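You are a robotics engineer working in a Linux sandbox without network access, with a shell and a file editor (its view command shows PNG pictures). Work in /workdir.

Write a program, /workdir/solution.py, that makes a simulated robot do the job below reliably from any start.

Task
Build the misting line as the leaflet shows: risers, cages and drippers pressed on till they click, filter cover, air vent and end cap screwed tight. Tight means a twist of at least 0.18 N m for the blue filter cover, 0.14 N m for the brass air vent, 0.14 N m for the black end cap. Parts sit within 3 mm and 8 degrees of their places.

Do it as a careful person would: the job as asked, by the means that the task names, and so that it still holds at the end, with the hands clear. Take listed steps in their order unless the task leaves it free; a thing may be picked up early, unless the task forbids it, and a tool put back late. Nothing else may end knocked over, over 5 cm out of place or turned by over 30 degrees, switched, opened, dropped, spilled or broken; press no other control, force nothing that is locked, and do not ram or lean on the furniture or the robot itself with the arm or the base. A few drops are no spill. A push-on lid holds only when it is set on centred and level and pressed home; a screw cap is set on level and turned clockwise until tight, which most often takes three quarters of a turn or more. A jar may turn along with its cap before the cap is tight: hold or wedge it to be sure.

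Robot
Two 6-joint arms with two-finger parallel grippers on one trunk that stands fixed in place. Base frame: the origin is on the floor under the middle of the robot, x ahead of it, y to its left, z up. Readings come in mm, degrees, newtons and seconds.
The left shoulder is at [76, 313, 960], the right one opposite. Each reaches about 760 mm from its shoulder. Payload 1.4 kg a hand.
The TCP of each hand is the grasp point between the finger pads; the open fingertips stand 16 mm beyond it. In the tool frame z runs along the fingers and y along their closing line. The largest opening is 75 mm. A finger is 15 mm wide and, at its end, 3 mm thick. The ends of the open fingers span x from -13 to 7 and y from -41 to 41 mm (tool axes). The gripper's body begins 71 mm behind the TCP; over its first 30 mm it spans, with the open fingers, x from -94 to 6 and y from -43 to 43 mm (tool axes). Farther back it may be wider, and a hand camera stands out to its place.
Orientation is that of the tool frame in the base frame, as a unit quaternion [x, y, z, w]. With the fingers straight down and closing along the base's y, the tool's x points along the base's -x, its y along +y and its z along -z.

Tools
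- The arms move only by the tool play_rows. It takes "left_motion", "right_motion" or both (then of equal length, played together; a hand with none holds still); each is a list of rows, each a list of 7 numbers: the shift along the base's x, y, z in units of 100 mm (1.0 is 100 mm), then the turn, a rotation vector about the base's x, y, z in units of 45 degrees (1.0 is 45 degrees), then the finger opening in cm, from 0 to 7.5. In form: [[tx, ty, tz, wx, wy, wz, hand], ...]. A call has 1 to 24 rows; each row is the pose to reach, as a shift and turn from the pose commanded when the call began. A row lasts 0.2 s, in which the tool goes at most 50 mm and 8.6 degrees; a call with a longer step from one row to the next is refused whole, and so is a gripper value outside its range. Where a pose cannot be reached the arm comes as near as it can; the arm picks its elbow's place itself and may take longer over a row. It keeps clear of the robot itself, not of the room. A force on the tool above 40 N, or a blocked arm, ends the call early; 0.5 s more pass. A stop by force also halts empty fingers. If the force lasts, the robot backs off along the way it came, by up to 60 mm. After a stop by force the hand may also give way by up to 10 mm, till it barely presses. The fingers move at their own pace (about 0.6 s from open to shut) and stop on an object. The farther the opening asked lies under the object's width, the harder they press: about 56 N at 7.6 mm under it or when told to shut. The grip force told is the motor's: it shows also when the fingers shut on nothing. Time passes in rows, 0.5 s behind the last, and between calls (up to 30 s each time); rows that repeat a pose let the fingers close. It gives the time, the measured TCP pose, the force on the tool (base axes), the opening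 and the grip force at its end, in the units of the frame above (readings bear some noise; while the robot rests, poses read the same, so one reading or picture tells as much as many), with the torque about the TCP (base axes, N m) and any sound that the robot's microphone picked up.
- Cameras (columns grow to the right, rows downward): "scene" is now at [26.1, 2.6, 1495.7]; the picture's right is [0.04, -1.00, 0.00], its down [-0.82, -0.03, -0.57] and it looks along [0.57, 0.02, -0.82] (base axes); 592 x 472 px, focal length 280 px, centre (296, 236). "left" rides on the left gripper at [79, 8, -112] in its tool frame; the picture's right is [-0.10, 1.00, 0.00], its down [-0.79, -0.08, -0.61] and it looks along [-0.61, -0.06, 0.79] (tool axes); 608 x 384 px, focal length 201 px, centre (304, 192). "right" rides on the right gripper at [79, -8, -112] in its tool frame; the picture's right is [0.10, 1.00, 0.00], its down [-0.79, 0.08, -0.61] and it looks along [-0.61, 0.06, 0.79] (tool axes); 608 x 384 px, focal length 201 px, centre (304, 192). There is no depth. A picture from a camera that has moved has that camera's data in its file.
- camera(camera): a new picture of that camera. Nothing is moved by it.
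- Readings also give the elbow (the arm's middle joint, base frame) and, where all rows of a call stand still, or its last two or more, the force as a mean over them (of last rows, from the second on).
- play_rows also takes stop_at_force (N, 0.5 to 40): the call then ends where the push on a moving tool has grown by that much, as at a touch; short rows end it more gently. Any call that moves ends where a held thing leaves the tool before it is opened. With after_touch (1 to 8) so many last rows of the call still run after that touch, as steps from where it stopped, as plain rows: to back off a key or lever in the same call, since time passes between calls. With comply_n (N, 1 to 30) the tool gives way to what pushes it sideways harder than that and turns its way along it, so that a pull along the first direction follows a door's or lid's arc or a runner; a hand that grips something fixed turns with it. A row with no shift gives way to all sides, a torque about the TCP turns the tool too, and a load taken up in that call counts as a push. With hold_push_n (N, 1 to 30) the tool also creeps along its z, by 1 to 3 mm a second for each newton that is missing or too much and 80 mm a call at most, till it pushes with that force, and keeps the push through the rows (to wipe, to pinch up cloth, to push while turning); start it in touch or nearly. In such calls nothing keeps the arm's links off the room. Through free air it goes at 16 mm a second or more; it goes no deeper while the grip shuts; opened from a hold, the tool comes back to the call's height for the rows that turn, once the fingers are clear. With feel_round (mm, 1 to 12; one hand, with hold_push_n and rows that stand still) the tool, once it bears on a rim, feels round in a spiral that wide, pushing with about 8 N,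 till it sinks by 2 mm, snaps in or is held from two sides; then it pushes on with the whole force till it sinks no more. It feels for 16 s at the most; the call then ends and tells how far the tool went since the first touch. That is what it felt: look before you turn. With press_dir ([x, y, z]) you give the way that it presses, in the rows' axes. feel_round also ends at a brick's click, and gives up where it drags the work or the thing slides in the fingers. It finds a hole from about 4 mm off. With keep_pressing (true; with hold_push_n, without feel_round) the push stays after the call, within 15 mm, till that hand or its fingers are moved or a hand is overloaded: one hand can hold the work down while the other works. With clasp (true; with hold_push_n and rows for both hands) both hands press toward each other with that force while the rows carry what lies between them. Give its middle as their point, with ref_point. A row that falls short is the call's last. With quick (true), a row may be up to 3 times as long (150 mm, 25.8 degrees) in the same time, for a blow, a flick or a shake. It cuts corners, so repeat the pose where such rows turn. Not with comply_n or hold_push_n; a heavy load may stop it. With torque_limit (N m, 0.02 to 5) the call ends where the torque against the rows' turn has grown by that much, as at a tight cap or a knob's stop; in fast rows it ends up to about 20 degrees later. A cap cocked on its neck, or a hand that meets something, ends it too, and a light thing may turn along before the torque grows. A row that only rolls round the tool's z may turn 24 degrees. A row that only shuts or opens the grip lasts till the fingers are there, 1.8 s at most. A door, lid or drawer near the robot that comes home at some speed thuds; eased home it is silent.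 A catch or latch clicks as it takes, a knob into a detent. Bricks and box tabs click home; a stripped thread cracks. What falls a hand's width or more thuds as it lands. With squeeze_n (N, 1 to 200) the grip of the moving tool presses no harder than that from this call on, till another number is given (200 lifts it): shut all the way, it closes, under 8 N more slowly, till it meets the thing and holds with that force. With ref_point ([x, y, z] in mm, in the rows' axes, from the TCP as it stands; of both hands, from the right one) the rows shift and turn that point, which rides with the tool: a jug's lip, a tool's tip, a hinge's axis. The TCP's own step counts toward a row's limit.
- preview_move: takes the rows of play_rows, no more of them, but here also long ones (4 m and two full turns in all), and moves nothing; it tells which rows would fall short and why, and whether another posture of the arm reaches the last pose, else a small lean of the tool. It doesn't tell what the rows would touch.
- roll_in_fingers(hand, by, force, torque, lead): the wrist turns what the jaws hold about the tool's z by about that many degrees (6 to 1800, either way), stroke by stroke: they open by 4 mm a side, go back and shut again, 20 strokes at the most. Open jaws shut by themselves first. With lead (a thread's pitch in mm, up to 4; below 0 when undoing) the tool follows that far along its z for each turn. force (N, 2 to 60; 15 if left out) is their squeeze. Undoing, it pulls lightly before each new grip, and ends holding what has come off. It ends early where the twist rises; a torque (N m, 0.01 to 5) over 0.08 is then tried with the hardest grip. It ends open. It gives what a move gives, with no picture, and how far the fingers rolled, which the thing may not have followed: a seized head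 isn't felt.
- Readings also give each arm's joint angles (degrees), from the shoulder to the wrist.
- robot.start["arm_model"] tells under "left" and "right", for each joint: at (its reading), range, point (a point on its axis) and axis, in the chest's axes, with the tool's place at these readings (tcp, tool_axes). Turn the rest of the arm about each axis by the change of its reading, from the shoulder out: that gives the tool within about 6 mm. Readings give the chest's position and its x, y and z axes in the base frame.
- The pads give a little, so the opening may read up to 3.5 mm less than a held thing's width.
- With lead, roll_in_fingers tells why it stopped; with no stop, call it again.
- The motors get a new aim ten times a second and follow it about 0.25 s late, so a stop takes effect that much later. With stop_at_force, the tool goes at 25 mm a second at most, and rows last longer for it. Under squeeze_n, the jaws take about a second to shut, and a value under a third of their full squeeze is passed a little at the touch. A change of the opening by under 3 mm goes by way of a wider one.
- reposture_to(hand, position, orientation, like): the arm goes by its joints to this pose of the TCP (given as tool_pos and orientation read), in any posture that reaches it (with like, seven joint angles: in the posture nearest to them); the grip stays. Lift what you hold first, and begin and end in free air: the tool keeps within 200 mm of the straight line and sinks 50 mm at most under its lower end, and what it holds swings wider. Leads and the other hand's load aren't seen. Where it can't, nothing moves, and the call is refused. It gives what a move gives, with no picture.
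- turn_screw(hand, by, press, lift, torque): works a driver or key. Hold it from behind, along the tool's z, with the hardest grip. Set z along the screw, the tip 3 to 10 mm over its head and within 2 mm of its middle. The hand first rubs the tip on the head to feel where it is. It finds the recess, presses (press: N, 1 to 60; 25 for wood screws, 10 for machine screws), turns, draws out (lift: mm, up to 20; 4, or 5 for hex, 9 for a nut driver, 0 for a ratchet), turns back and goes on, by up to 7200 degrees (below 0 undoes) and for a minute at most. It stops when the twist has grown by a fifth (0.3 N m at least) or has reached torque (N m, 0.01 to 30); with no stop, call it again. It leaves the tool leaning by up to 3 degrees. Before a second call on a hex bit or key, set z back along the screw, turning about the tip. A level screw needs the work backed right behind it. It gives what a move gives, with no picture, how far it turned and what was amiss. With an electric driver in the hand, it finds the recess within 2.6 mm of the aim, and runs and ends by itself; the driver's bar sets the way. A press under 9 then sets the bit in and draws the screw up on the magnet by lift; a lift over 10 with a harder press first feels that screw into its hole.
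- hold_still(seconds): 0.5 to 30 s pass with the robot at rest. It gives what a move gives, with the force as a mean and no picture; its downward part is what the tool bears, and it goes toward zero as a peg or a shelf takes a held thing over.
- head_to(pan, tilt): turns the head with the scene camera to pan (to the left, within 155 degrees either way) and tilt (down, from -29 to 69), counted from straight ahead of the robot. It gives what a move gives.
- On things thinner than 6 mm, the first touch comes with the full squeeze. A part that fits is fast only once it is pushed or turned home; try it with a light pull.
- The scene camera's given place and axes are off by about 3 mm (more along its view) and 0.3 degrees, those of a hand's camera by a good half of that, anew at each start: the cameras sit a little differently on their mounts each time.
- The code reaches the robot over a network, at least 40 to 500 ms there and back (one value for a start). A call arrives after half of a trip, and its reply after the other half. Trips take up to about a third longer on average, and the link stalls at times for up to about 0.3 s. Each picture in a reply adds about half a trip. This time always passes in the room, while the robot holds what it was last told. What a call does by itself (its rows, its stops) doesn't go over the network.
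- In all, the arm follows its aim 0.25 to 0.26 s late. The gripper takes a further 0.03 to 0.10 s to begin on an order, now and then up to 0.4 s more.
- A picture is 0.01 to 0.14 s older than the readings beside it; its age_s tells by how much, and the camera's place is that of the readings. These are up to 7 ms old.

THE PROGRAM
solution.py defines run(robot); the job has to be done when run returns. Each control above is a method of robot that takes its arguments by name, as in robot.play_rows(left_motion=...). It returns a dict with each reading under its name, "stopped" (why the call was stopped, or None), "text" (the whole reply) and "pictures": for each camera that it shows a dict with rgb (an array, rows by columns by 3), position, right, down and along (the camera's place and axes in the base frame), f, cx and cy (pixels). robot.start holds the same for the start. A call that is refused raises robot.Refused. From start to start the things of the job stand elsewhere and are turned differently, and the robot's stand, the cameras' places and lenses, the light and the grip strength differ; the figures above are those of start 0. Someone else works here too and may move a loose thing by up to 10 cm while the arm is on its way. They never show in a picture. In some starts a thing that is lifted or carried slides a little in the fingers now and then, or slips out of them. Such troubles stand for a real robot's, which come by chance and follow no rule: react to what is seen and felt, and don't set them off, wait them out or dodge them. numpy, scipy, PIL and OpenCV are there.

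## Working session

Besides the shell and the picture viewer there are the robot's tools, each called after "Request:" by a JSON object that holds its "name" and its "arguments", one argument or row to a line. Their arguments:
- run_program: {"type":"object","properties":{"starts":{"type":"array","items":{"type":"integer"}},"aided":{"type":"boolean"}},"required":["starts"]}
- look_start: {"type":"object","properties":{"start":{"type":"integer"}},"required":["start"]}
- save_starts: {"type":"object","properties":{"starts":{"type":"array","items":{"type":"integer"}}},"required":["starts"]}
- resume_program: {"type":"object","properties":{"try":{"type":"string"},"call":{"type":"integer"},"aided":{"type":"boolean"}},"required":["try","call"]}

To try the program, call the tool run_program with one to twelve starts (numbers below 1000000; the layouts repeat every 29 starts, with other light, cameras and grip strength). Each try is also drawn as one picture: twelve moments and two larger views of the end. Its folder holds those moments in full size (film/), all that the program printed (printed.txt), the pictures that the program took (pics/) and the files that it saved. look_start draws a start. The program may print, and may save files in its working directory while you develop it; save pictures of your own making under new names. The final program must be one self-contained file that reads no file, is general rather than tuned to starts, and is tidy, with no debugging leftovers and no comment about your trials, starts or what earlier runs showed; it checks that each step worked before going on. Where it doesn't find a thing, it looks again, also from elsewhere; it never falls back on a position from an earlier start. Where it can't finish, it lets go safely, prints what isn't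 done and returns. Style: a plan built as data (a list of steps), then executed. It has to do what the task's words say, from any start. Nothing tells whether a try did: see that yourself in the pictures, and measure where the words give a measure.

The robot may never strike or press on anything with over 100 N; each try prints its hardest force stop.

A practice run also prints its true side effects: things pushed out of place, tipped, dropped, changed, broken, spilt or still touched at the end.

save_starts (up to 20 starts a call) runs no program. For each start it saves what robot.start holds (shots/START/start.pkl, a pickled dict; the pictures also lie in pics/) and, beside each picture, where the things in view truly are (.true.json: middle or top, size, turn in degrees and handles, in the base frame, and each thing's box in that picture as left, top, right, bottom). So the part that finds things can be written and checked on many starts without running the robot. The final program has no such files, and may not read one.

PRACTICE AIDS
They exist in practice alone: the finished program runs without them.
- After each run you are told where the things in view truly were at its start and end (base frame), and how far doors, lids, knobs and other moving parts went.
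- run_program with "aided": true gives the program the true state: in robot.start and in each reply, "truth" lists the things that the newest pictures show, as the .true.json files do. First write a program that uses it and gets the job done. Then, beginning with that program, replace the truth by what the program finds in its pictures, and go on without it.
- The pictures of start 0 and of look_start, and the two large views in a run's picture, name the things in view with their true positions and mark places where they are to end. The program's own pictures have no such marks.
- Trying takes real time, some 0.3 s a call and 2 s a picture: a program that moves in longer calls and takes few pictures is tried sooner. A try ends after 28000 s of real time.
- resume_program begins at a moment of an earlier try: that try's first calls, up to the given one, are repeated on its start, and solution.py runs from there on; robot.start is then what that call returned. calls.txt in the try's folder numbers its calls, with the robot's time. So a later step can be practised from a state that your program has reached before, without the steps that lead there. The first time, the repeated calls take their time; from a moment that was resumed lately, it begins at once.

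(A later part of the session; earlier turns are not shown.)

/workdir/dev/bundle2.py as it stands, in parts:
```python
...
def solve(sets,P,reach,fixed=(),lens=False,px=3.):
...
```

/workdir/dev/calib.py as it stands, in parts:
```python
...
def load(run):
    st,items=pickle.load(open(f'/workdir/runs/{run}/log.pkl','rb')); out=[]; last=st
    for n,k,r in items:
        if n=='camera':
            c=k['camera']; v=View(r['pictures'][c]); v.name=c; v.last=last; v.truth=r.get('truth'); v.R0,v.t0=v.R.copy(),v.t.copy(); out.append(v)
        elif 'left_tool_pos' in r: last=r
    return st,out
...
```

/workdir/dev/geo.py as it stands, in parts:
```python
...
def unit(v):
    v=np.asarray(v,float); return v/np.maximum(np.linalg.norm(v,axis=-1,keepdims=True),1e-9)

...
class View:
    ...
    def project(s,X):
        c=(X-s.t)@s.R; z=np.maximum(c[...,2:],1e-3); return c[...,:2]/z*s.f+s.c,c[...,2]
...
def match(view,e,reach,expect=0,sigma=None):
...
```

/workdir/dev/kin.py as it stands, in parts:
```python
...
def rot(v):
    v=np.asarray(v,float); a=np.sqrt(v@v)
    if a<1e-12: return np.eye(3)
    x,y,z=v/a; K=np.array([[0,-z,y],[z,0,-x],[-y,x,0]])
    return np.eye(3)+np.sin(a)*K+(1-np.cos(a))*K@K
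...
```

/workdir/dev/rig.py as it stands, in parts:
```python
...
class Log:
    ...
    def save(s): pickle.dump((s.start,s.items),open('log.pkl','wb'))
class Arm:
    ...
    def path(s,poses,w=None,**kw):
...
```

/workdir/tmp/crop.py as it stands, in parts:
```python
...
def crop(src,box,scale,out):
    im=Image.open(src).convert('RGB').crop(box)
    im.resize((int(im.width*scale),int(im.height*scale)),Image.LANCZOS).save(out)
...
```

```bash
cd /workdir; cat dev/parshapes.py dev/kfit.py dev/calib.py
```

```text
from geo import *
RED,GREEN,BLUE,YELLOW,ORANGE=(185,62,55),(62,135,62),(62,98,172),(215,180,55),(215,120,52)
WHITE,GREY,DARK,BLACK,BRASS,WOOD,COVER=(225,224,218),(135,139,140),(82,85,88),(58,58,58),(190,138,35),(185,148,98),(72,102,155)
def dim(c,k=.3): return tuple(k*x for x in c)
P0=dict(r_stem=4.5,r_sz=16,r_col=10,r_cz=20,r_tube=8,r_f0=77,r_f1=80,r_fl=15,r_cup=11,r_top=88,r_bore=6.5,
 d_sz=16,d_r=12,d_z1=25,d_r2=10,d_z2=28,d_n0=2.8,d_n1=2,d_top=36,
 n_stem=6,n_sz=11,n_r=8,n_z=20,n_pin=2.5,n_pz=25.5,n_top=28,
 s_r=7.8,s_z=10,s_b=3,
 c_r=15,c_b=11.3,c_z0=8,c_z1=34,c_z2=40,c_top=43,c_r2=15,
 f_r=12.5,f_z0=5,f_m=11.5,f_z1=65,f_top=70,f_b=8.5,
 se_r=27,se_b=22,se_z=5,st_r=25,st_z=16,st_r2=19,st_z2=20,
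 co_r=27,co_z0=18,co_r1=26,co_r2=25,co_z1=72,co_r3=21,co_top=78,
 v_r=14,v_z=31,v_r1=4,v_z1=37,v_k=5.5,v_kz=40,v_top=44,
 e_r=17,e_z=16,
 rk_z=22,rk_l=115,rk_w=22,nk_z=22,nk_l=65,nk_w=22,
 b_u0=-54,b_u1=443,b_v=41,b_z=12,p_z=32,p_r=12.5,sad_r=14,sad_l=12,
 F_r=28,F_z=55,F_n=21,F_top=70,F_b=13,
 V_u=73,V_r=13,V_z0=36,V_z=50,V_n=7,V_top=60,V_b=4.5,V_f=8,
 E_u=405,E_r=17,E_z=55,E_n=13,E_top=66,E_b=9.5,
 u_g=132,u_y=193,u_b=253,u_r1=306,u_r2=349,po_r=10,po_b=4.8,po_z=60,pr_z=64,pr_r=10,
 k1=106,k2=282,k_t=4,k_v=17,k_z=48,o_r=8,o_u=-52)
ALONG=np.array([[0,0,1.],[1,0,0],[0,1,0]])
def shapes(p):
    class D: pass
    d=D(); d.__dict__.update(p); S={}
    for n,c in(('green',GREEN),('blue',BLUE),('yellow',YELLOW)):
        S[n+' riser']=[Lathe(c,[(0,0),(d.r_stem,0),(d.r_stem,d.r_sz),(d.r_col,d.r_sz),(d.r_col,d.r_cz),(d.r_tube,d.r_cz),(d.r_tube,d.r_f0),(d.r_fl,d.r_f0),(d.r_fl,d.r_f1),(d.r_cup,d.r_f1),(d.r_cup,d.r_top),(d.r_bore,d.r_top),(d.r_bore,d.r_top-10,dim(c)),(0,d.r_top-10,dim(c))])]
    S['red dripper']=[Lathe(RED,[(0,0),(d.r_stem,0),(d.r_stem,d.d_sz),(d.d_r,d.d_sz),(d.d_r,d.d_z1),(d.d_r2,d.d_z2),(d.d_n0,d.d_z2),(d.d_n1,d.d_top,BLACK),(0,d.d_top,BLACK)])]
    S['orange nozzle']=[Lathe(ORANGE,[(0,0),(d.n_stem,0),(d.n_stem,d.n_sz,dim(ORANGE,.7)),(d.n_r,d.n_sz),(d.n_r,d.n_z),(d.n_pin,d.n_z),(d.n_pin,d.n_pz),(d.n_pin*.6,d.n_top-.4),(0,d.n_top)])]
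    S['white spinner']=[Lathe(WHITE,[(d.s_b,0),(d.s_r,0),(d.s_r,d.s_z),(d.s_b,d.s_z),(d.s_b,0,dim(WHITE))])]
    S['grey cage']=[Lathe(dim(GREY,.8),[(d.c_b,0),(d.c_r,0),(d.c_r,d.c_z0),(d.c_b,d.c_z0),(d.c_b,0,dim(GREY,.5))]),Lathe(GREY,[(0,d.c_z1),(d.c_r2,d.c_z1),(d.c_r2,d.c_z2),(d.c_r2*.55,d.c_z2*.3+d.c_top*.7,dim(GREY,1.15)),(0,d.c_top,dim(GREY,1.15))])]
    S['filter screen']=[Lathe(WHITE,[(d.f_b,0),(d.f_r,0),(d.f_r,d.f_z0),(d.f_m,d.f_z0),(d.f_m,d.f_z1,(135,133,125)),(d.f_r,d.f_z1),(d.f_r,d.f_top),(d.f_b,d.f_top),(d.f_b,0,dim(WHITE))])]
    S['rubber seal']=[Lathe((175,70,58),[(d.se_b,0),(d.se_r,0),(d.se_r,d.se_z),(d.se_b,d.se_z),(d.se_b,0,dim(RED))])]
    S['stand']=[Lathe(WOOD,[(0,0),(d.st_r,0),(d.st_r,d.st_z),(d.st_r2,d.st_z,dim(WOOD,.4)),(d.st_r2,d.st_z2,dim(WOOD,.5)),(0,d.st_z2)])]
    S['blue filter cover']=[Lathe(COVER,[(0,0),(d.co_r,0),(d.co_r,d.co_z0),(d.co_r1,d.co_z0),(d.co_r2,d.co_z1),(d.co_r3,d.co_top),(0,d.co_top,dim(COVER,1.2))])]
    S['brass air vent']=[Lathe(BRASS,[(0,0),(d.v_r,0),(d.v_r,d.v_z),(d.v_r1,d.v_z1),(d.v_r1,d.v_kz),(d.v_k,d.v_kz),(d.v_k,d.v_top),(0,d.v_top)])]
    S['black end cap']=[Lathe(BLACK,[(0,0),(d.e_r,0),(d.e_r,d.e_z),(0,d.e_z,dim(BLACK,1.2))])]
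    S['rack']=[box(WOOD,(-d.rk_l,d.rk_l),(-d.rk_w,d.rk_w),(0,d.rk_z))]
    S['tray']=[box(WOOD,(-d.nk_l,d.nk_l),(-d.nk_w,d.nk_w),(0,d.nk_z))]
    def neck(u,r,z0,z,n,top,b): return Lathe(DARK,[(0,z0),(r,z0),(r,z),(n,z),(n,top),(b,top),(b,z-10,dim(DARK)),(0,z-10,dim(DARK))],(u,0,0))
    def port(c,u,r,z): return Lathe(c,[(0,d.p_z),(r,d.p_z),(r,z),(d.po_b,z),(d.po_b,z-12,dim(c)),(0,z-12,dim(c))],(u,0,0))
    def tube(c,u0,u1,r): return Lathe(c,[(0,u0),(r,u0),(r,u1),(0,u1)],(0,0,d.p_z),ALONG)
    U=[d.u_g,d.u_y,d.u_b,d.u_r1,d.u_r2]
    S['line']=[box(dim(WOOD,.93),(d.b_u0,d.b_u1),(-d.b_v,d.b_v),(0,d.b_z)),tube(dim(DARK,.85),0,d.E_u,d.p_r),tube(ORANGE,d.o_u,0,d.o_r),
        neck(0,d.F_r,d.b_z,d.F_z,d.F_n,d.F_top,d.F_b),neck(d.V_u,d.V_r,d.V_z0,d.V_z,d.V_n,d.V_top,d.V_b),Lathe(DARK,[(0,d.b_z),(d.V_f,d.b_z),(d.V_f,d.p_z),(0,d.p_z)],(d.V_u,0,0)),neck(d.E_u,d.E_r,d.b_z,d.E_z,d.E_n,d.E_top,d.E_b)]
    S['line']+=[port(c,u,r,z) for c,u,r,z in zip((GREEN,YELLOW,BLUE,RED,RED),U,[d.po_r]*3+[d.pr_r]*2,[d.po_z]*3+[d.pr_z]*2)]
    S['line']+=[tube(DARK,u-d.sad_l,u+d.sad_l,d.sad_r) for u in U]
    S['line']+=[box(WHITE,(u-d.k_t,u+d.k_t),(-d.k_v,d.k_v),(d.b_z,d.k_z)) for u in(d.k1,d.k2)]
    return S
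def overlay(view,solids,e=None,scale=3,off=None,q=None):
    im=cv2.resize(view.rgb,None,fx=scale,fy=scale,interpolation=cv2.INTER_CUBIC)
    if e is None: e=edges(view,solids,range(len(solids)),1.5)
    for i,uv in enumerate(e['uv']):
        c=(255,0,255) if q is None else ((0,255,0) if q[i]>.3 else (255,0,255))
        x,y=((uv+.5)*scale-.5).round().astype(int); im[y:y+2,x:x+2]=c
    return im
from bundle2 import *
from scipy.optimize import least_squares
sets,P,T=pickle.load(open('/workdir/tmp/bb2.pkl','rb'))
def gravity(K,q):
    p,R,J,Pj=K.fk(q,True); A=J[3:].T
    masses=[(2,(Pj[1]+Pj[2])/2,1.3),(3,(Pj[2]+Pj[3])/2,1.0),(4,Pj[4],.4),(5,Pj[5],.35),(6,p+R@[-35,0,-95],.75)]
    return np.array([sum(m*9.81e-3*A[i]@np.cross(c-Pj[i],[0,0,-1]) for n,c,m in masses if i<n) for i in range(6)])
for (V,B),run in zip(sets,('005_start6','005_start22')):
    st,_=pickle.load(open(f'/workdir/runs/{run}/log.pkl','rb'))
    for side in('left','right'):
        K=Kin(st,side); vs=[v for v in V if v.name==side]
        Q=np.array([np.radians(v.last[side+'_joint angles'])[J6] for v in vs]); dq=np.diff(Q,axis=0,prepend=Q[:1]); G=np.array([gravity(K,q) for q in Q])
        F=np.array([K.fk(q,True)[2].T@np.r_[np.array(v.last[side+'_force'])/1000,v.last[side+'_torque']] for q,v in zip(Q,vs)])
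        def res(x,mode,raw=False):
            out=[]
            for i,v in enumerate(vs):
                p,R,J,_=K.fk(Q[i],True); d=x[:6].copy()
                if 'g' in mode: d+=x[12:18]*G[i]*.1
                if 'b' in mode: d+=x[18:24]*np.sign(dq[i])*.3
                if 'c' in mode: d+=x[24:30]*(Q[i]-Q.mean(0))
                p1,R1=K.fk(Q[i]+np.radians(d))
                if 'B' in mode: Rb=rot(np.radians(x[33:36])); p1=Rb@(p1-K.pt[0])+K.pt[0]+x[30:33]; R1=Rb@R1
                c=R.T@(v.t0-p); Rc=R.T@v.R0
                Rp=R1@rot(np.radians(x[9:12]))@Rc; tp=p1+R1@(c+x[6:9]+(x[36:39] if 'T' in mode else 0))
                if 'T' in mode: Qt=rot(np.radians(x[39:42])); Rp=R1@Qt@rot(np.radians(x[9:12]))@Rc; tp=p1+R1@(Qt@(c+x[6:9])+x[36:39])
                out.append(np.r_[pivot(v)-(tp+Rp[:,2]*137),np.degrees(logr(v.R@Rp.T))*3])
            if raw: return np.array(out)
            return np.r_[np.ravel(out),x*np.r_[[.1]*6,[.3]*3,[3]*3,[.1]*30]]
        for mode in('','g','b','gb','gbB','gbT','gbTB','gbc'):
            x=least_squares(res,np.zeros(42),args=(mode,),loss='soft_l1').x; r=res(x,mode,True)
            print(run[-2:],side,mode.ljust(5),'rms',np.sqrt((r**2).mean(0)).round(2),'off',x[:6].round(1),'cam',x[6:12].round(1),*(['g',x[12:18].round(1),'b',(x[18:24]*.3).round(2)] if mode in('gb','gbT') else []),*([x[36:].round(1)] if mode=='gbT' else []))
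import pickle,json,sys
from parshapes import *
from kin import *
from PIL import Image
def load(run):
    st,items=pickle.load(open(f'/workdir/runs/{run}/log.pkl','rb')); out=[]; last=st
    for n,k,r in items:
        if n=='camera':
            c=k['camera']; v=View(r['pictures'][c]); v.name=c; v.last=last; v.truth=r.get('truth'); v.R0,v.t0=v.R.copy(),v.t.copy(); out.append(v)
        elif 'left_tool_pos' in r: last=r
    return st,out
def Rz(a): return rot([0,0,np.radians(a)])
def handmask(views,name):
    A=np.array([v.rgb for v in views if v.name==name],np.float32)
    sd=A.std(0).mean(2); m=A.mean(0).mean(2)
    mask=((sd<14)&(m<100)).astype(np.uint8)
    mask=cv2.morphologyEx(mask,cv2.MORPH_OPEN,np.ones((3,3)))
    n,l,s,_=cv2.connectedComponentsWithStats(mask); mask=(l==1+s[1:,4].argmax()).astype(np.uint8)
    return cv2.dilate(cv2.morphologyEx(mask,cv2.MORPH_CLOSE,np.ones((7,7))),np.ones((9,9)))
if __name__=='__main__':
    for run in('005_start6','005_start22'):
        st,V=load(run); s=V[0]
        Image.fromarray(s.rgb[130:300,170:420]).resize((1250,850),Image.BICUBIC).save(f'/workdir/tmp/{run}.png')
        t0={}
        for i,v in enumerate(V):
            cur=[(t['name'],tuple(t['centre'])) for t in v.truth]
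            if i and cur!=prev: print(i,v.name,[c for c in cur if c not in prev])
            prev=cur
```

View /workdir/start0/pics/000_scene.png

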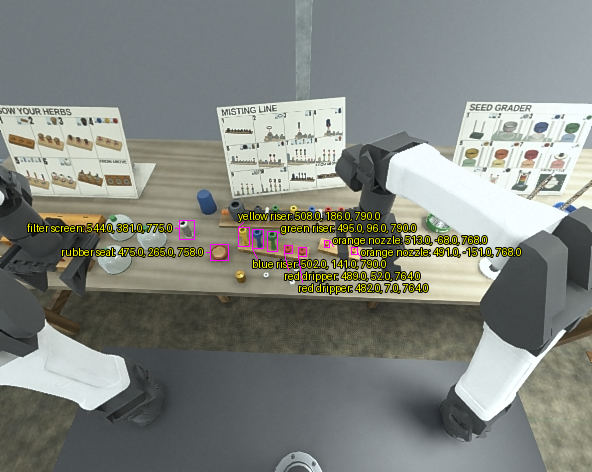

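```bash
cd /workdir; cat dev/grip.py; cat solution.py; ls runs/006_start6 runs/006_start6/pics | head -60; python3 -c "
import pickle,sys
sys.path.insert(0,'dev')
import bundle2
sets,P,T=pickle.load(open('tmp/bb2.pkl','rb'))
print({k:round(float(v),2) for k,v in P.items()})"
```

```text
import bundle as b
from bundle2 import *
sets,P,T=pickle.load(open('/workdir/tmp/bb2.pkl','rb')); b.S=shapes(P); V0,B=sets[0]
st,V=load('006_start6'); M={n:next(v.mask for v in V0 if v.name==n) for n in('left','right')}
def tool(v):
    s=v.name; p=np.array(v.last[s+'_tool_pos']); R=Rot.from_quat(v.last[s+'_orientation']).as_matrix()
    Rt=v.R@(R.T@v.R0).T; return v.t-Rt@(R.T@(v.t0-p)),Rt
ims=[]
for k in range(7):
    r,l=V[12+3*k],V[13+3*k]
    for v in(r,l):
        v.mask=M[v.name]; v.skip=()
        for sc in(1,.4):
            e=get(v,B); x,s=swarm(v,e,jac2(v,e['P'])@camjac(v,e['P']),sc*np.diag([6]*3+[.045]*3),rng); move(v,x)
        print(k,v.name,np.round(refine(v,B),2),err(v).round(1))
def plane(r,l,ax,val,ra,rb,sc=5):
    p,R=tool(l); A,Bv=np.meshgrid(np.arange(*ra,1/sc),np.arange(*rb,1/sc)); X=np.zeros(A.shape+(3,)); o=[i for i in range(3) if i!=ax]
    X[...,o[0]]=A;X[...,o[1]]=Bv;X[...,ax]=val
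    im=r.sample(r.project(X@R.T+p)[0],r.rgb); im=(255*(im/255.)**.6).astype(np.uint8)
    for g in range(-200,200,10):
        if ra[0]<=g<ra[1]: im[::2 if g%50==0 else 8,(g-ra[0])*sc]=(255,0,0); cv2.putText(im,str(g),((g-ra[0])*sc-8,10),0,.33,(255,255,0))
        if rb[0]<=g<rb[1]: im[(g-rb[0])*sc,::2 if g%50==0 else 8]=(255,0,0); cv2.putText(im,str(g),(0,(g-rb[0])*sc+3),0,.33,(255,255,0))
    return im
a=plane(V[18],V[19],1,-40,(-110,20),(-160,30)); c=plane(V[30],V[31],1,0,(-30,110),(-160,30)); d=plane(V[24],V[25],0,-5,(-20,80),(-160,30))
Image.fromarray(np.hstack([a,c,d])).save('/workdir/tmp/a.png')
pickle.dump(V,open('/workdir/tmp/grip.pkl','wb'))
import sys; sys.path.insert(0,'/workdir/dev')
from rig import *
def run(robot):
    G=Log(robot); L,R=Arm(G,'left'),Arm(G,'right')
    L.go([330,400,1000],tool_R(0,15)); R.go([330,-400,1000],tool_R(0,15))
    G.call('head_to',pan=0,tilt=52)
    for A,y in((L,400),(R,-400)):
        A.go([520,y,1150],tool_R(0,80))
        for w in(7.5,6,4.5,3,1.5,0):
            A.path([(A.p,A.R)]*4,w); A.pic()
        A.go([330,y,1000],tool_R(0,15),w=7.5)
    for az,w,pr,azr,t in [(0,7.5,[350,-130,940],80,45),(0,0,[350,-130,940],80,45),(0,7.5,[330,-80,1020],85,55),(-50,7.5,[400,-130,940],70,45),(-80,7.5,[400,-120,1000],80,45),(-80,2,[400,-120,1000],80,45),(30,7.5,[330,-120,960],85,45)]:
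        L.go([400,90,900],tool_R(az,20),w=w); R.go(pr,tool_R(azr,t)); L.path([(L.p,L.R)]*2); R.pic(); L.pic(); G.call('camera',camera='scene')
    L.go([330,400,1000],tool_R(0,15),w=7.5); R.go([450,-200,950],tool_R(15,30))
    p0=np.array([610,-100,870.]); R0=tool_R(20,43); R.go(p0,R0)
    def show(tag):
        p,Q=R.read(); qc,_=R.k.ik(R.p,R.R,R.q())
        print(tag,(R.p-p0).round(1),(p-p0).round(1),np.degrees(logr(Q@R0.T)).round(2),np.degrees(R.q()-qc).round(2),G.last['right_force'],G.last['t'])
    show('start')
    for ax in range(3):
        for d in (1,2,3,4,6,8,7,6,5,4,3,2,1,0,-1,-2,0):
            R.go(p0+np.eye(3)[ax]*d); show('step')
    for k in range(3):
        R.go(p0+[20,20*(k-1),30]); R.go(p0); show('back')
        R.path([(R.p,R.R)]*10); show('wait')
        q0,_=R.k.ik(p0,R0,R.q())
        R.path([R.k.fk(q0+np.radians([1,1,1,1,1,1])*.9*(1-i/12)*(-1)**i) for i in range(13)]); show('dither')
    G.save()
runs/006_start6:
calls.txt
film
film.png
log.pkl
pics
printed.txt
solution.py

runs/006_start6/pics:
000_left.json
000_left.png
000_right.json
000_right.png
000_scene.json
000_scene.png
007_left.json
007_left.png
009_left.json
009_left.png
012_left.json
012_left.png
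014_left.json
014_left.png
016_left.json
016_left.png
019_left.json
019_left.png
024_right.json
024_right.png
026_right.json
026_right.png
029_right.json
029_right.png
031_right.json
031_right.png
033_right.json
033_right.png
036_right.json
036_right.png
042_right.json
042_right.png
043_left.json
043_left.png
044_scene.json
044_scene.png
048_right.json
048_right.png
049_left.json
049_left.png
050_scene.json
050_scene.png
054_right.json
054_right.png
055_left.json
055_left.png
056_scene.json
056_scene.png
061_right.json
061_right.png
{'r_stem': 4.92, 'r_sz': 13.97, 'r_col': 9.52, 'r_cz': 19.08, 'r_tube': 6.73, 'r_f0': 74.93, 'r_f1': 78.04, 'r_fl': 14.72, 'r_cup': 10.75, 'r_top': 87.71, 'r_bore': 7.26, 'd_sz': 14.58, 'd_r': 11.85, 'd_z1': 26.12, 'd_r2': 11.59, 'd_z2': 26.55, 'd_n0': 3.14, 'd_n1': 2.24, 'd_top': 36.28, 'n_stem': 7.14, 'n_sz': 10.3, 'n_r': 8.13, 'n_z': 20.01, 'n_pin': 2.46, 'n_pz': 26.08, 'n_top': 28.53, 's_r': 7.66, 's_z': 9.94, 's_b': 3.09, 'c_r': 14.63, 'c_b': 11.46, 'c_z0': 8.54, 'c_z1': 32.89, 'c_z2': 41.08, 'c_top': 45.89, 'c_r2': 14.73, 'f_r': 12.57, 'f_z0': 6.71, 'f_m': 11.53, 'f_z1': 63.21, 'f_top': 69.86, 'f_b': 8.86, 'se_r': 27.15, 'se_b': 21.89, 'se_z': 3.76, 'st_r': 24.49, 'st_z': 15.59, 'st_r2': 18.91, 'st_z2': 19.02, 'co_r': 27.44, 'co_z0': 18.97, 'co_r1': 25.5, 'co_r2': 24.41, 'co_z1': 68.29, 'co_r3': 19.92, 'co_top': 77.95, 'v_r': 13.39, 'v_z': 34.81, 'v_r1': 4.96, 'v_z1': 38.11, 'v_k': 4.99, 'v_kz': 38.12, 'v_top': 44.05, 'e_r': 16.72, 'e_z': 16.65, 'rk_z': 20.02, 'rk_l': 110.02, 'rk_w': 22.48, 'nk_z': 20.03, 'nk_l': 65.04, 'nk_w': 22.49, 'b_u0': -59.42, 'b_u1': 439.45, 'b_v': 42.12, 'b_z': 11.4, 'p_z': 30.04, 'p_r': 12.05, 'sad_r': 14.35, 'sad_l': 13.02, 'F_r': 26.93, 'F_z': 54.88, 'F_n': 19.58, 'F_top': 71.95, 'F_b': 13.48, 'V_u': 71.97,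 'V_r': 12.91, 'V_z0': 10.0, 'V_z': 51.93, 'V_n': 7.14, 'V_top': 63.01, 'V_b': 4.1, 'V_f': 5.0, 'E_u': 400.0, 'E_r': 16.44, 'E_z': 51.91, 'E_n': 10.68, 'E_top': 64.0, 'E_b': 9.55, 'u_g': 129.96, 'u_y': 189.95, 'u_b': 249.95, 'u_r1': 302.98, 'u_r2': 344.98, 'po_r': 10.38, 'po_b': 5.31, 'po_z': 61.97, 'pr_z': 61.91, 'pr_r': 10.43, 'k1': 100.79, 'k2': 278.03, 'k_t': 5.14, 'k_v': 16.84, 'k_z': 42.62, 'o_r': 8.09, 'o_u': -51.87}
```

```bash
cd /workdir; ls runs/005_start6/pics/*.png | wc -l; ls runs/005_start6/pics/*.png | tr '\n' ' ' | sed 's#runs/005_start6/pics/##g'; cat tmp/sheet.py tmp/multi.py; cat shots/6/pics/000_scene.true.json | head -c 1500
```

```text
58
000_left.png 000_right.png 000_scene.png 004_scene.png 006_left.png 008_left.png 011_left.png 013_left.png 015_left.png 017_left.png 020_left.png 022_left.png 024_left.png 027_left.png 029_left.png 031_left.png 034_left.png 036_left.png 038_left.png 041_left.png 043_left.png 045_left.png 048_left.png 050_left.png 053_left.png 058_right.png 060_right.png 062_right.png 065_right.png 067_right.png 069_right.png 072_right.png 074_right.png 076_right.png 078_right.png 081_right.png 083_right.png 085_right.png 088_right.png 090_right.png 092_right.png 095_right.png 097_right.png 099_right.png 100_left.png 101_scene.png 103_right.png 104_left.png 105_scene.png 107_right.png 108_left.png 109_scene.png 111_right.png 112_left.png 113_scene.png 115_right.png 116_left.png 117_scene.png import sys
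from PIL import Image, ImageDraw
def sheet(files,out,cols=2,scale=1.5,box=None):
    ims=[]
    for f in files:
        im=Image.open(f).convert('RGB')
        if 'scene' not in f and im.size==(608,384): im=im.rotate(180)
        if box: im=im.crop(box)
        im=im.resize((int(im.width*scale),int(im.height*scale)),Image.LANCZOS)
        ImageDraw.Draw(im).text((3,3),f.split('/')[-1],fill=(255,255,0))
        ims.append(im)
    w=max(i.width for i in ims);h=max(i.height for i in ims)
    W=Image.new('RGB',(cols*w,-(-len(ims)//cols)*h))
    for k,i in enumerate(ims): W.paste(i,((k%cols)*w,(k//cols)*h))
    W.save(out)
if __name__=='__main__':
    a=sys.argv
    box=None if a[4]=='-' else tuple(map(int,a[4].split(',')))
    sheet(a[5:],a[1],int(a[2]),float(a[3]),box)
from PIL import Image, ImageDraw
def multi(items,out,cols,size):
    W=Image.new('RGB',(cols*size,-(-len(items)//cols)*size))
    for k,(f,cx,cy,h) in enumerate(items):
        im=Image.open(f).convert('RGB').rotate(180).crop((cx-h,cy-h,cx+h,cy+h)).resize((size,size),Image.BICUBIC)
        W.paste(im,((k%cols)*size,(k//cols)*size))
    W.save(out)
{"time_s": 0.0, "things": [{"name": "orange nozzle", "centre": [490.0, -109.0, 768.0], "size": [16.0, 16.0, 28.0], "yaw": -71.0, "tilt": 0, "foot_top_z": [754.0, 782.0]}, {"name": "white spinner", "centre": [445.0, 76.0, 745.0], "size": [16.0, 15.0, 10.0], "yaw": -121.0, "tilt": 0, "foot_top_z": [740.0, 750.0]}, {"name": "orange nozzle", "centre": [504.0, -149.0, 768.0], "size": [16.0, 16.0, 28.0], "yaw": -71.0, "tilt": 0, "foot_top_z": [754.0, 782.0]}, {"name": "white spinner", "centre": [405.0, 146.0, 745.0], "size": [16.0, 15.0, 10.0], "yaw": -112.0, "tilt": 0, "foot_top_z": [740.0, 750.0]}, {"name": "orange nozzle", "centre": [517.0, -190.0, 768.0], "size": [16.0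, 16.0, 28.0], "yaw": -71.0, "tilt": 0, "foot_top_z": [754.0, 782.0]}, {"name": "white spinner", "centre": [463.0, 28.0, 745.0], "size": [16.0, 15.0, 10.0], "yaw": -55.0, "tilt": 0, "foot_top_z": [740.0, 750.0]}, {"name": "filter screen", "centre": [525.0, 232.0, 775.0], "size": [25.0, 25.0, 70.0], "yaw": -82.0, "tilt": 0, "foot_top_z": [740.0, 810.0], "box": [200, 205, 214, 222]}, {"name": "rubber seal", "centre": [421.0, 232.0, 758.0], "size": [54.0, 54.0, 5.0], "yaw": -93.0, "tilt": 0, "foot_top_z": [756.0, 761.0], "box": [199, 236, 216, 251]}, {"name": "green riser", "centre": [537.0, 71.0, 790.0], "size": [30.0, 30.0, 88.0], "yaw": -84.0, "tilt": 0, "foot_top_z": [746.0, 834.0], "box": [248, 193, 258, 211]}, {"name": "grey cage", "centre": [430.0, -251.0, 761.0], "size": [30.0, 30.0, 43.0], "yaw": -85.0, "til
```

```bash
cd /workdir; P=runs/005_start6/pics; python3 tmp/sheet.py tmp/a.png 2 1.3 - $P/008_left.png $P/027_left.png $P/045_left.png $P/065_right.png $P/081_right.png $P/095_right.png
```

```text
(no output)
```

View /workdir/tmp/a.png

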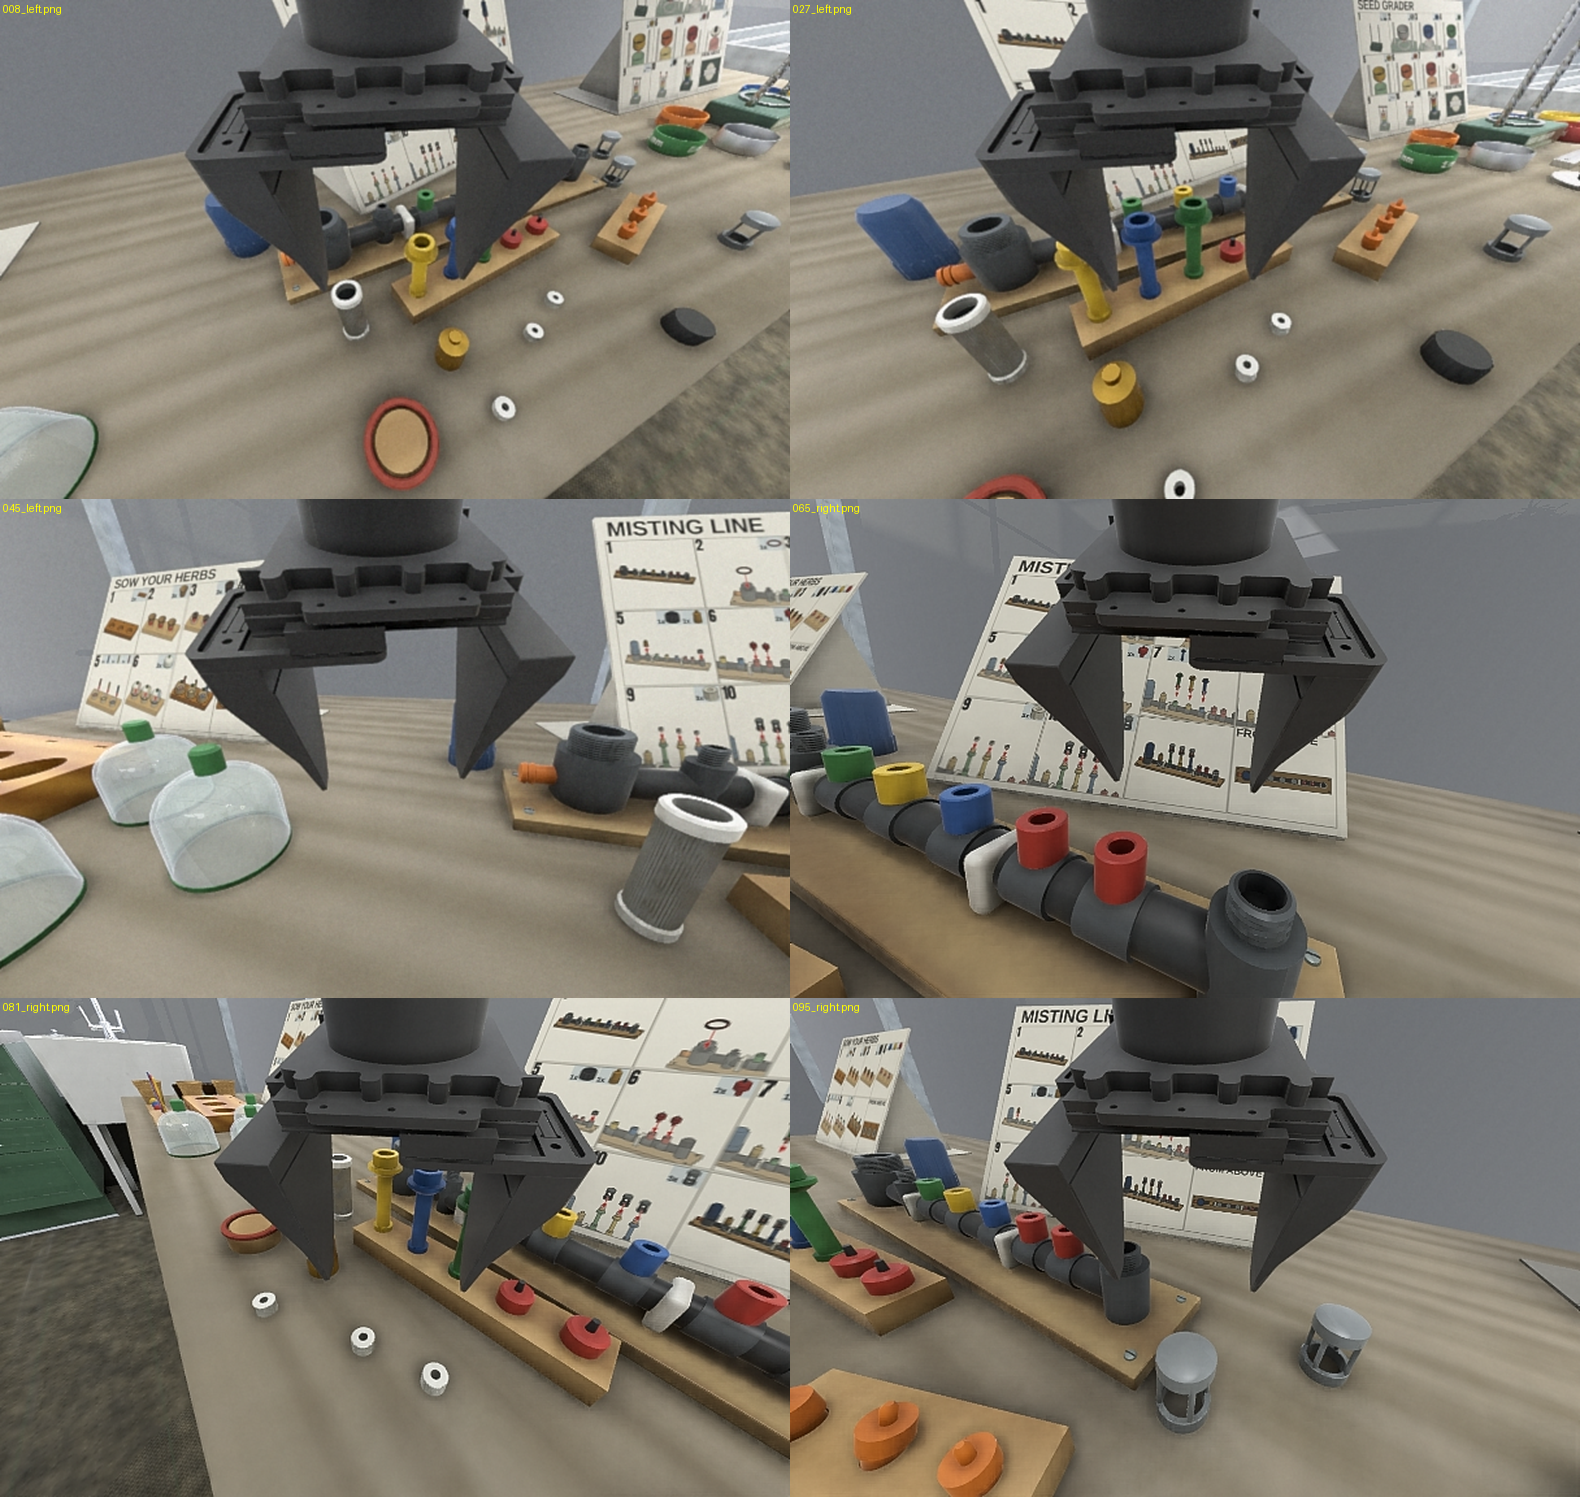

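```bash
cd /workdir; P=runs/006_start6/pics; python3 - <<'E'
from PIL import Image
import numpy as np
fs=['007_left','012_left','016_left','019_left']
W=Image.new('RGB',(2*780,2*600))
for k,f in enumerate(fs):
    im=Image.open(f'runs/006_start6/pics/{f}.png').convert('RGB').rotate(180).crop((134,0,459,250))
    a=(255*(np.array(im)/255.)**.6).astype(np.uint8)
    W.paste(Image.fromarray(a).resize((780,600),Image.BICUBIC),((k%2)*780,(k//2)*600))
W.save('tmp/a.png')
import pickle
st=pickle.load(open('shots/0/start.pkl','rb'))
print(st['arm_model']['left']); print(st.keys())
E
```

```text
{'at': [-39.22, 3.74, 0.0, 99.68, 75.94, 90.85, -39.19], 'range': [[-148.0, 173.0], [-88.0, 118.0], [0.0, 0.0], [2.0, 175.0], [-88.0, 88.0], [2.0, 178.0], [-118.0, 118.0]], 'point': [[60.0, 300.0, -40.9], [75.5, 312.6, 0.0], [75.5, 312.6, 0.0], [88.9, 323.5, 263.4], [284.3, 483.0, 264.9], [315.5, 508.5, 191.4], [284.9, 484.2, 155.6]], 'axis': [[0.0, 0.0, -1.0], [-0.6323, 0.7747, 0.0], [0.0, 0.0, 0.0], [-0.6323, 0.7747, 0.0], [-0.6323, 0.7747, 0.0], [0.7746, 0.6323, 0.0111], [0.0008, -0.0184, 0.9998]], 'slides': [False, False, False, False, False, False, False], 'tcp': [240.7, 486.6, 24.7], 'tool_axes': [[-1.0, -0.0006, 0.0008], [-0.0006, 0.9998, 0.0184], [-0.0008, 0.0184, -0.9998]]}
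dict_keys(['stopped', 'text', 't', 'left_tool_pos', 'left_orientation', 'left_force', 'left_torque', 'left_width', 'left_gripper_force', 'left_joint angles', 'left_elbow', 'right_tool_pos', 'right_orientation', 'right_force', 'right_torque', 'right_width', 'right_gripper_force', 'right_joint angles', 'right_elbow', 'chest position', 'chest axes', 'head pan, tilt', 'pictures', 'arm_model'])
```

View /workdir/tmp/a.png

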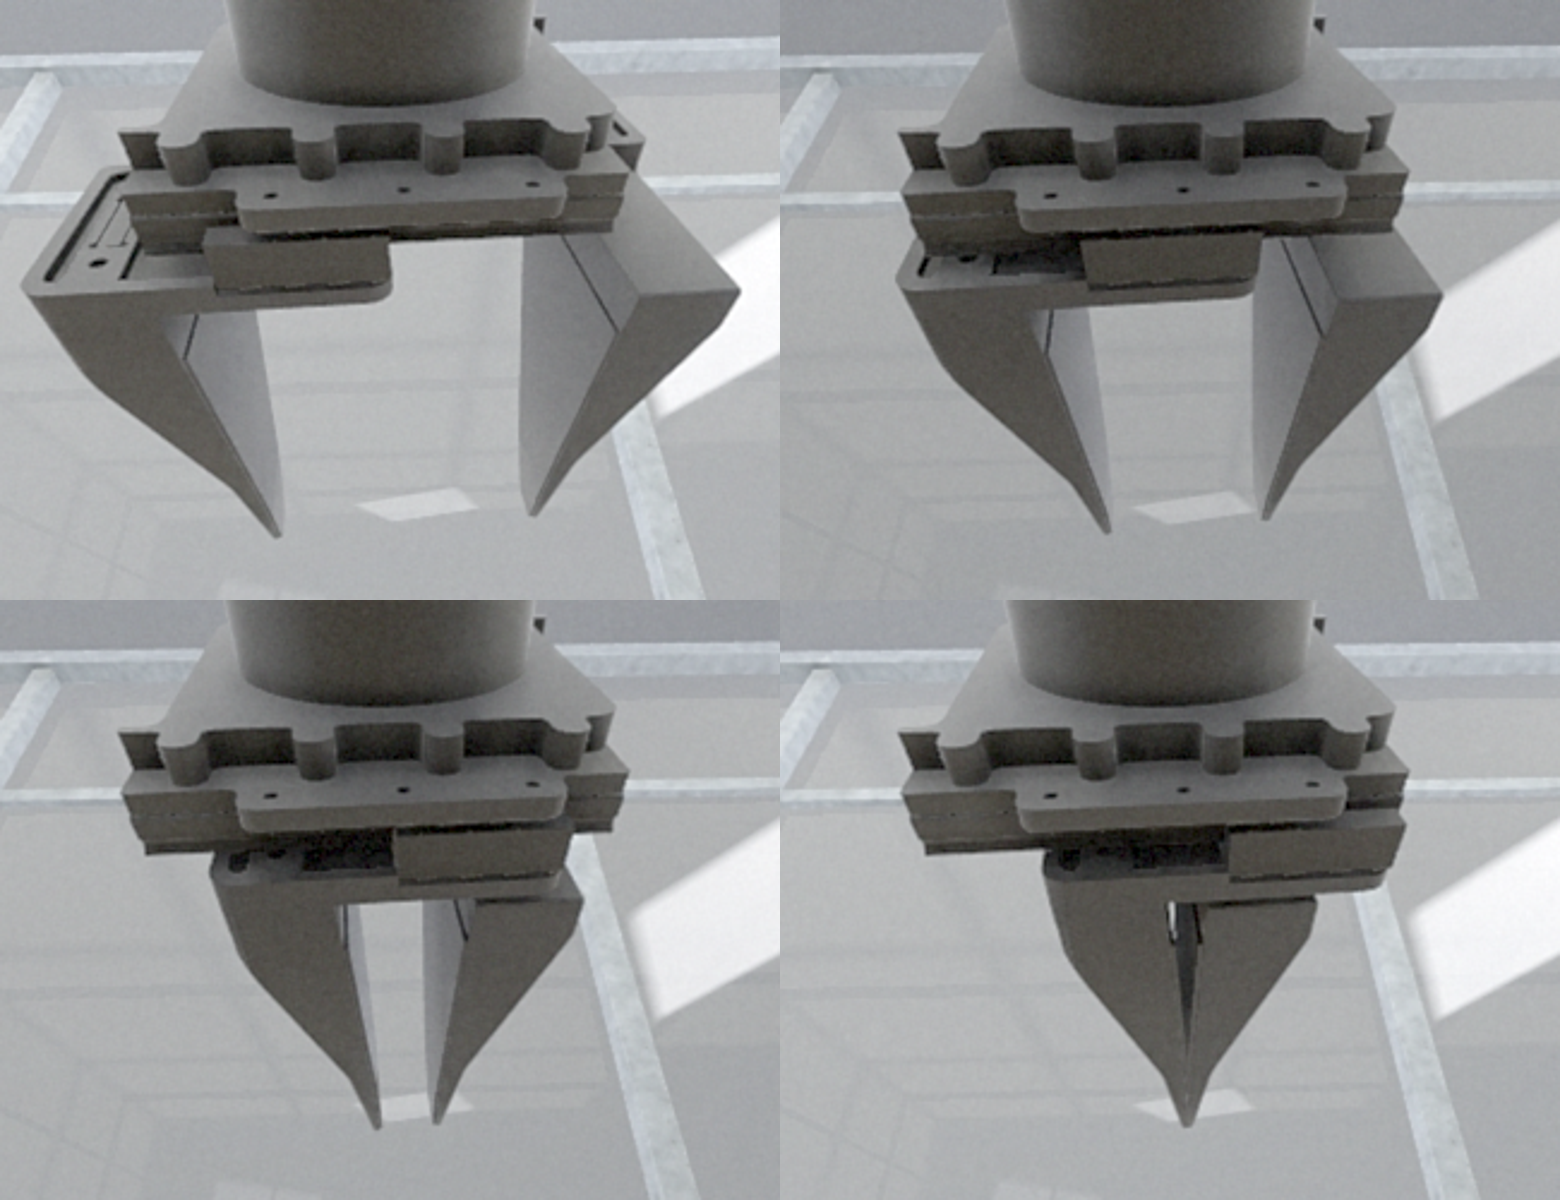

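```bash
cd /workdir; cat > dev/fingfit.py <<'E'
from calib import *
from scipy.optimize import least_squares
from scipy.spatial.transform import Rotation as Rot
st,V=load('006_start6'); views=[]
def add(v,last,key):
    s=v.name; p=np.array(last[s+'_tool_pos']); R=Rot.from_quat(last[s+'_orientation']).as_matrix()
    v.t=R.T@(v.t-p); v.R=R.T@v.R; v.t0,v.R0=v.t.copy(),v.R.copy(); v.wd=last[s+'_width']; v.key=key; views.append(v)
for v in V[:12]: add(v,v.last,(6,v.name))
for run,k in (('005_start6',6),('005_start22',22),('004_start1',1)):
    try: st,V=load(run)
    except Exception as e: print(e); continue
    for n in('left','right'):
        for v in [v for v in V if v.name==n][::4]: add(v,v.last,(k,v.name))
for k in range(29):
    st=pickle.load(open(f'/workdir/shots/{k}/start.pkl','rb'))
    for n in('left','right'):
        v=View(st['pictures'][n]); v.name=n; add(v,st,(k,n))
keys=sorted({v.key for v in views})
print(views[0].t0.round(2),views[0].R0.round(4),views[6].t0.round(2),[v.wd for v in views[:12]])
# x face slope, outer polyline, far pad polyline, toe
G0=np.array([6.5,0, 17,1.5, 5,4.5, -27,19.5,-50,27, -3,-12,-26,-48, 0,.02, -3])
def lines(g):
    X=lambda z:g[0]+g[1]*z
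    outer=np.array([[X(g[2]),g[3],g[2]],[X(g[4]),g[5],g[4]],[X(g[6]),g[7],g[6]],[X(-50),g[9],-50]])
    Y=lambda z:g[14]+g[15]*(16-z)
    far=np.array([[g[16],Y(g[2]),g[2]],[g[11],Y(8),8],[g[12],Y(-5),-5],[g[13],Y(-23),-23]])
    near=np.array([[X(g[2]),Y(g[2]),g[2]],[X(-35),Y(-35),-35]])
    tip=np.array([[X(g[2]),Y(g[2]),g[2]],outer[0]])
    return [(outer[i],outer[i+1],1) for i in range(3)]+[(far[i],far[i+1],-1) for i in range(3)]+[(near[0],near[1],0),(tip[0],tip[1],2)]
def setcam(v,c): v.t=v.t0+c[:3]; v.R=rot(np.radians(c[3:]))@v.R0
def world(v,s,p): return p*[1,s,1]+[0,s*v.wd/2,0]
x=np.r_[G0,np.zeros(6*len(keys))]; ng=len(G0)
def cam(x,v): i=ng+6*keys.index(v.key); return x[i:i+6]
for reach in(5,4,3,2,2,1.5,1.5):
    obs=[]
    for v in views:
        setcam(v,cam(x,v)); o=[]
        for s in(1,-1):
            for li,(a,b,side) in enumerate(lines(x[:ng])):
                if side in(0,-1) and v.wd<40: continue
                if side==0 and v not in views[:12]: continue
                a,b=world(v,s,a),world(v,s,b); (ua,ub),_=v.project(np.array([a,b])); n=int(np.linalg.norm(ub-ua)/2.5)
                f=(np.arange(1,n)/n) if side!=2 else np.array([.5])
                if len(f)<1: continue
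                uv=ua+f[:,None]*(ub-ua); t=unit(ub-ua); nn=np.array([-t[1],t[0]])
                out=v.project(np.array([(a+b)/2+([0,0,1] if side==2 else [0,s*(side or -1),0])]))[0][0]-v.project(np.array([(a+b)/2]))[0][0]; nn*=np.sign(nn@out)
                e=dict(uv=uv,n=np.tile(nn,(len(uv),1)),step=np.full((len(uv),3),50.))
                off,q=match(v,e,reach)
                k=q>.55
                o+=[(s,li,*p,*nn) for p in (uv+(off+.2)[:,None]*nn)[k]]
        obs.append(np.array(o).reshape(-1,6))
    def res(x,raw=False):
        Ls=lines(x[:ng]); A=np.array([l[0] for l in Ls]);B=np.array([l[1] for l in Ls]); out=[]
        for v,o in zip(views,obs):
            setcam(v,cam(x,v)); s=o[:,:1]; li=o[:,1].astype(int); M=np.c_[s*0+1,s,s*0+1]; T=s*[0,v.wd/2,0]
            a=v.project(A[li]*M+T)[0]; b=v.project(B[li]*M+T)[0]; t=unit(b-a); d=o[:,2:4]-a
            out.append((t[:,0]*d[:,1]-t[:,1]*d[:,0])*np.sign(t[:,0]*o[:,5]-t[:,1]*o[:,4]))
        if raw: return out
        r=np.concatenate(out)/.3; r=np.sign(r)*np.sqrt(np.log1p(r*r))
        return np.r_[r,(x[:ng]-G0)*np.r_[.2,10,[.2]*13,20,.2],x[ng:]*np.tile([1.5]*3+[12]*3,len(keys))]
    from scipy.sparse import lil_matrix
    S=lil_matrix((len(res(x)),len(x))); i=0
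    for v,o in zip(views,obs):
        j=ng+6*keys.index(v.key); S[i:i+len(o),:ng]=1; S[i:i+len(o),j:j+6]=1; i+=len(o)
    for j in range(len(x)): S[i+j,j]=1
    from scipy.optimize._numdiff import approx_derivative
    for it in range(4):
        J=approx_derivative(res,x,method='2-point',abs_step=1e-5,sparsity=S); x=x-np.linalg.solve((J.T@J).toarray()*1.0+1e-2*np.eye(len(x)),J.T@res(x))*.6
    r=res(x,True); print(reach,np.median(np.abs(np.concatenate(r))).round(3),x[:ng].round(2))
C=x[ng:].reshape(-1,6); print('mean',C.mean(0).round(2),'sd',C.std(0).round(2))
for n in('left','right'): print(n,np.mean([c for c,k in zip(C,keys) if k[1]==n],0).round(2),cam(x,[v for v in views if v.name==n][0]).round(2))
o=np.vstack(obs); r=np.concatenate(r)
for li in range(8): print(li,[(int(k.sum()),np.median(r[k]).round(2)) for s in(1,-1) for k in[(o[:,0]==s)&(o[:,1]==li)]],np.round(lines(x[:ng])[li][:2],2).tolist())
ims=[]
for i in(0,2,6,9,13,20):
    v=views[i]; setcam(v,cam(x,v)); im=cv2.resize((255*(v.rgb/255.)**.6).astype(np.uint8),None,fx=3,fy=3,interpolation=cv2.INTER_CUBIC)
    for s in(1,-1):
        for a,b,_ in lines(x[:ng]):
            for u in v.project(np.linspace(world(v,s,a),world(v,s,b),9))[0]:
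                X,Y=((u+.5)*3-.5).round().astype(int); im[Y:Y+2,X:X+2]=(255,0,255)
    ims.append(im[450:870,480:1360][::-1,::-1])
Image.fromarray(np.vstack([np.hstack(ims[i:i+2]) for i in(0,2,4)])).save('/workdir/tmp/a.png')
E
cd dev; time python3 fingfit.py
```

```text
[Errno 2] No such file or directory: '/workdir/runs/004_start1/log.pkl'
[  78.39    7.58 -112.01] [[-0.0966 -0.7863 -0.6102]
 [ 0.9953 -0.0763 -0.0592]
 [ 0.     -0.6131  0.79  ]] [  79.64   -6.88 -112.94] [75.1, 59.9, 45.1, 30.0, 15.1, 0.0, 75.1, 59.9, 45.1, 30.0, 15.1, 0.0]
5 0.643 [ 6.620e+00 -1.000e-02  1.606e+01  1.960e+00 -6.100e-01  5.680e+00
 -2.858e+01  1.871e+01 -5.000e+01  2.592e+01 -3.000e+00 -1.225e+01
 -2.404e+01 -3.887e+01 -4.700e-01  4.000e-02 -1.860e+00]
4 0.378 [ 6.630e+00 -2.000e-02  1.540e+01  2.680e+00 -4.030e+00  5.900e+00
 -2.987e+01  1.848e+01 -5.000e+01  2.509e+01 -3.000e+00 -1.224e+01
 -2.398e+01 -3.781e+01 -4.400e-01  4.000e-02 -2.570e+00]
3 0.262 [ 6.530e+00 -3.000e-02  1.549e+01  2.860e+00 -6.600e+00  6.260e+00
 -2.872e+01  1.782e+01 -5.000e+01  2.491e+01 -3.000e+00 -1.253e+01
 -2.429e+01 -3.793e+01 -3.700e-01  4.000e-02 -3.090e+00]
2 0.204 [ 6.400e+00 -2.000e-02  1.565e+01  2.910e+00 -8.400e+00  6.660e+00
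 -2.789e+01  1.770e+01 -5.000e+01  2.514e+01 -3.000e+00 -1.281e+01
 -2.464e+01 -3.840e+01 -3.400e-01  4.000e-02 -3.220e+00]
2 0.197 [ 6.270e+00 -2.000e-02  1.574e+01  2.940e+00 -1.033e+01  7.110e+00
 -2.689e+01  1.754e+01 -5.000e+01  2.545e+01 -3.000e+00 -1.299e+01
 -2.492e+01 -3.888e+01 -3.300e-01  4.000e-02 -3.200e+00]
1.5 0.159 [ 6.110e+00 -1.000e-02  1.577e+01  2.960e+00 -1.169e+01  7.500e+00
 -2.496e+01  1.696e+01 -5.000e+01  2.608e+01 -3.000e+00 -1.318e+01
 -2.523e+01 -3.945e+01 -3.200e-01  4.000e-02 -3.220e+00]
1.5 0.156 [ 6.040e+00 -1.000e-02  1.591e+01  3.010e+00 -1.280e+01  7.730e+00
 -2.393e+01  1.635e+01 -5.000e+01  2.626e+01 -3.000e+00 -1.331e+01
 -2.538e+01 -3.968e+01 -3.100e-01  4.000e-02 -3.160e+00]
mean [-0.    0.03  0.02 -0.01  0.   -0.02] sd [1.03 1.   1.78 0.05 0.06 0.07]
left [-0.16  0.09  0.45 -0.01  0.01 -0.03] [ 1.64 -1.76 -0.75 -0.12 -0.07 -0.45]
right [ 0.16 -0.02 -0.42 -0.01 -0.01  0.  ] [ 0.3  -0.85 -2.02  0.11 -0.35 -0.  ]
0 [(702, np.float64(0.02)), (690, np.float64(-0.01))] [[5.8, 3.01, 15.91], [6.23, 7.73, -12.8]]
1 [(204, np.float64(-0.02)), (178, np.float64(-0.0))] [[6.23, 7.73, -12.8], [6.39, 16.35, -23.93]]
2 [(235, np.float64(-0.01)), (254, np.float64(0.08))] [[6.39, 16.35, -23.93], [6.77, 26.26, -50.0]]
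3 [(373, np.float64(0.01)), (367, np.float64(-0.04))] [[-3.16, -0.3, 15.91], [-13.31, 0.04, 8.0]]
4 [(619, np.float64(0.04)), (620, np.float64(0.03))] [[-13.31, 0.04, 8.0], [-25.38, 0.61, -5.0]]
5 [(843, np.float64(-0.01)), (769, np.float64(-0.01))] [[-25.38, 0.61, -5.0], [-39.68, 1.39, -23.0]]
6 [(102, np.float64(-0.17)), (113, np.float64(0.09))] [[5.8, -0.3, 15.91], [6.55, 1.91, -35.0]]
7 [(72, np.float64(-0.02)), (72, np.float64(-0.0))] [[5.8, -0.3, 15.91], [5.8, 3.01, 15.91]]
real	0m10.694s
user	0m10.015s
sys	0m0.530s
```

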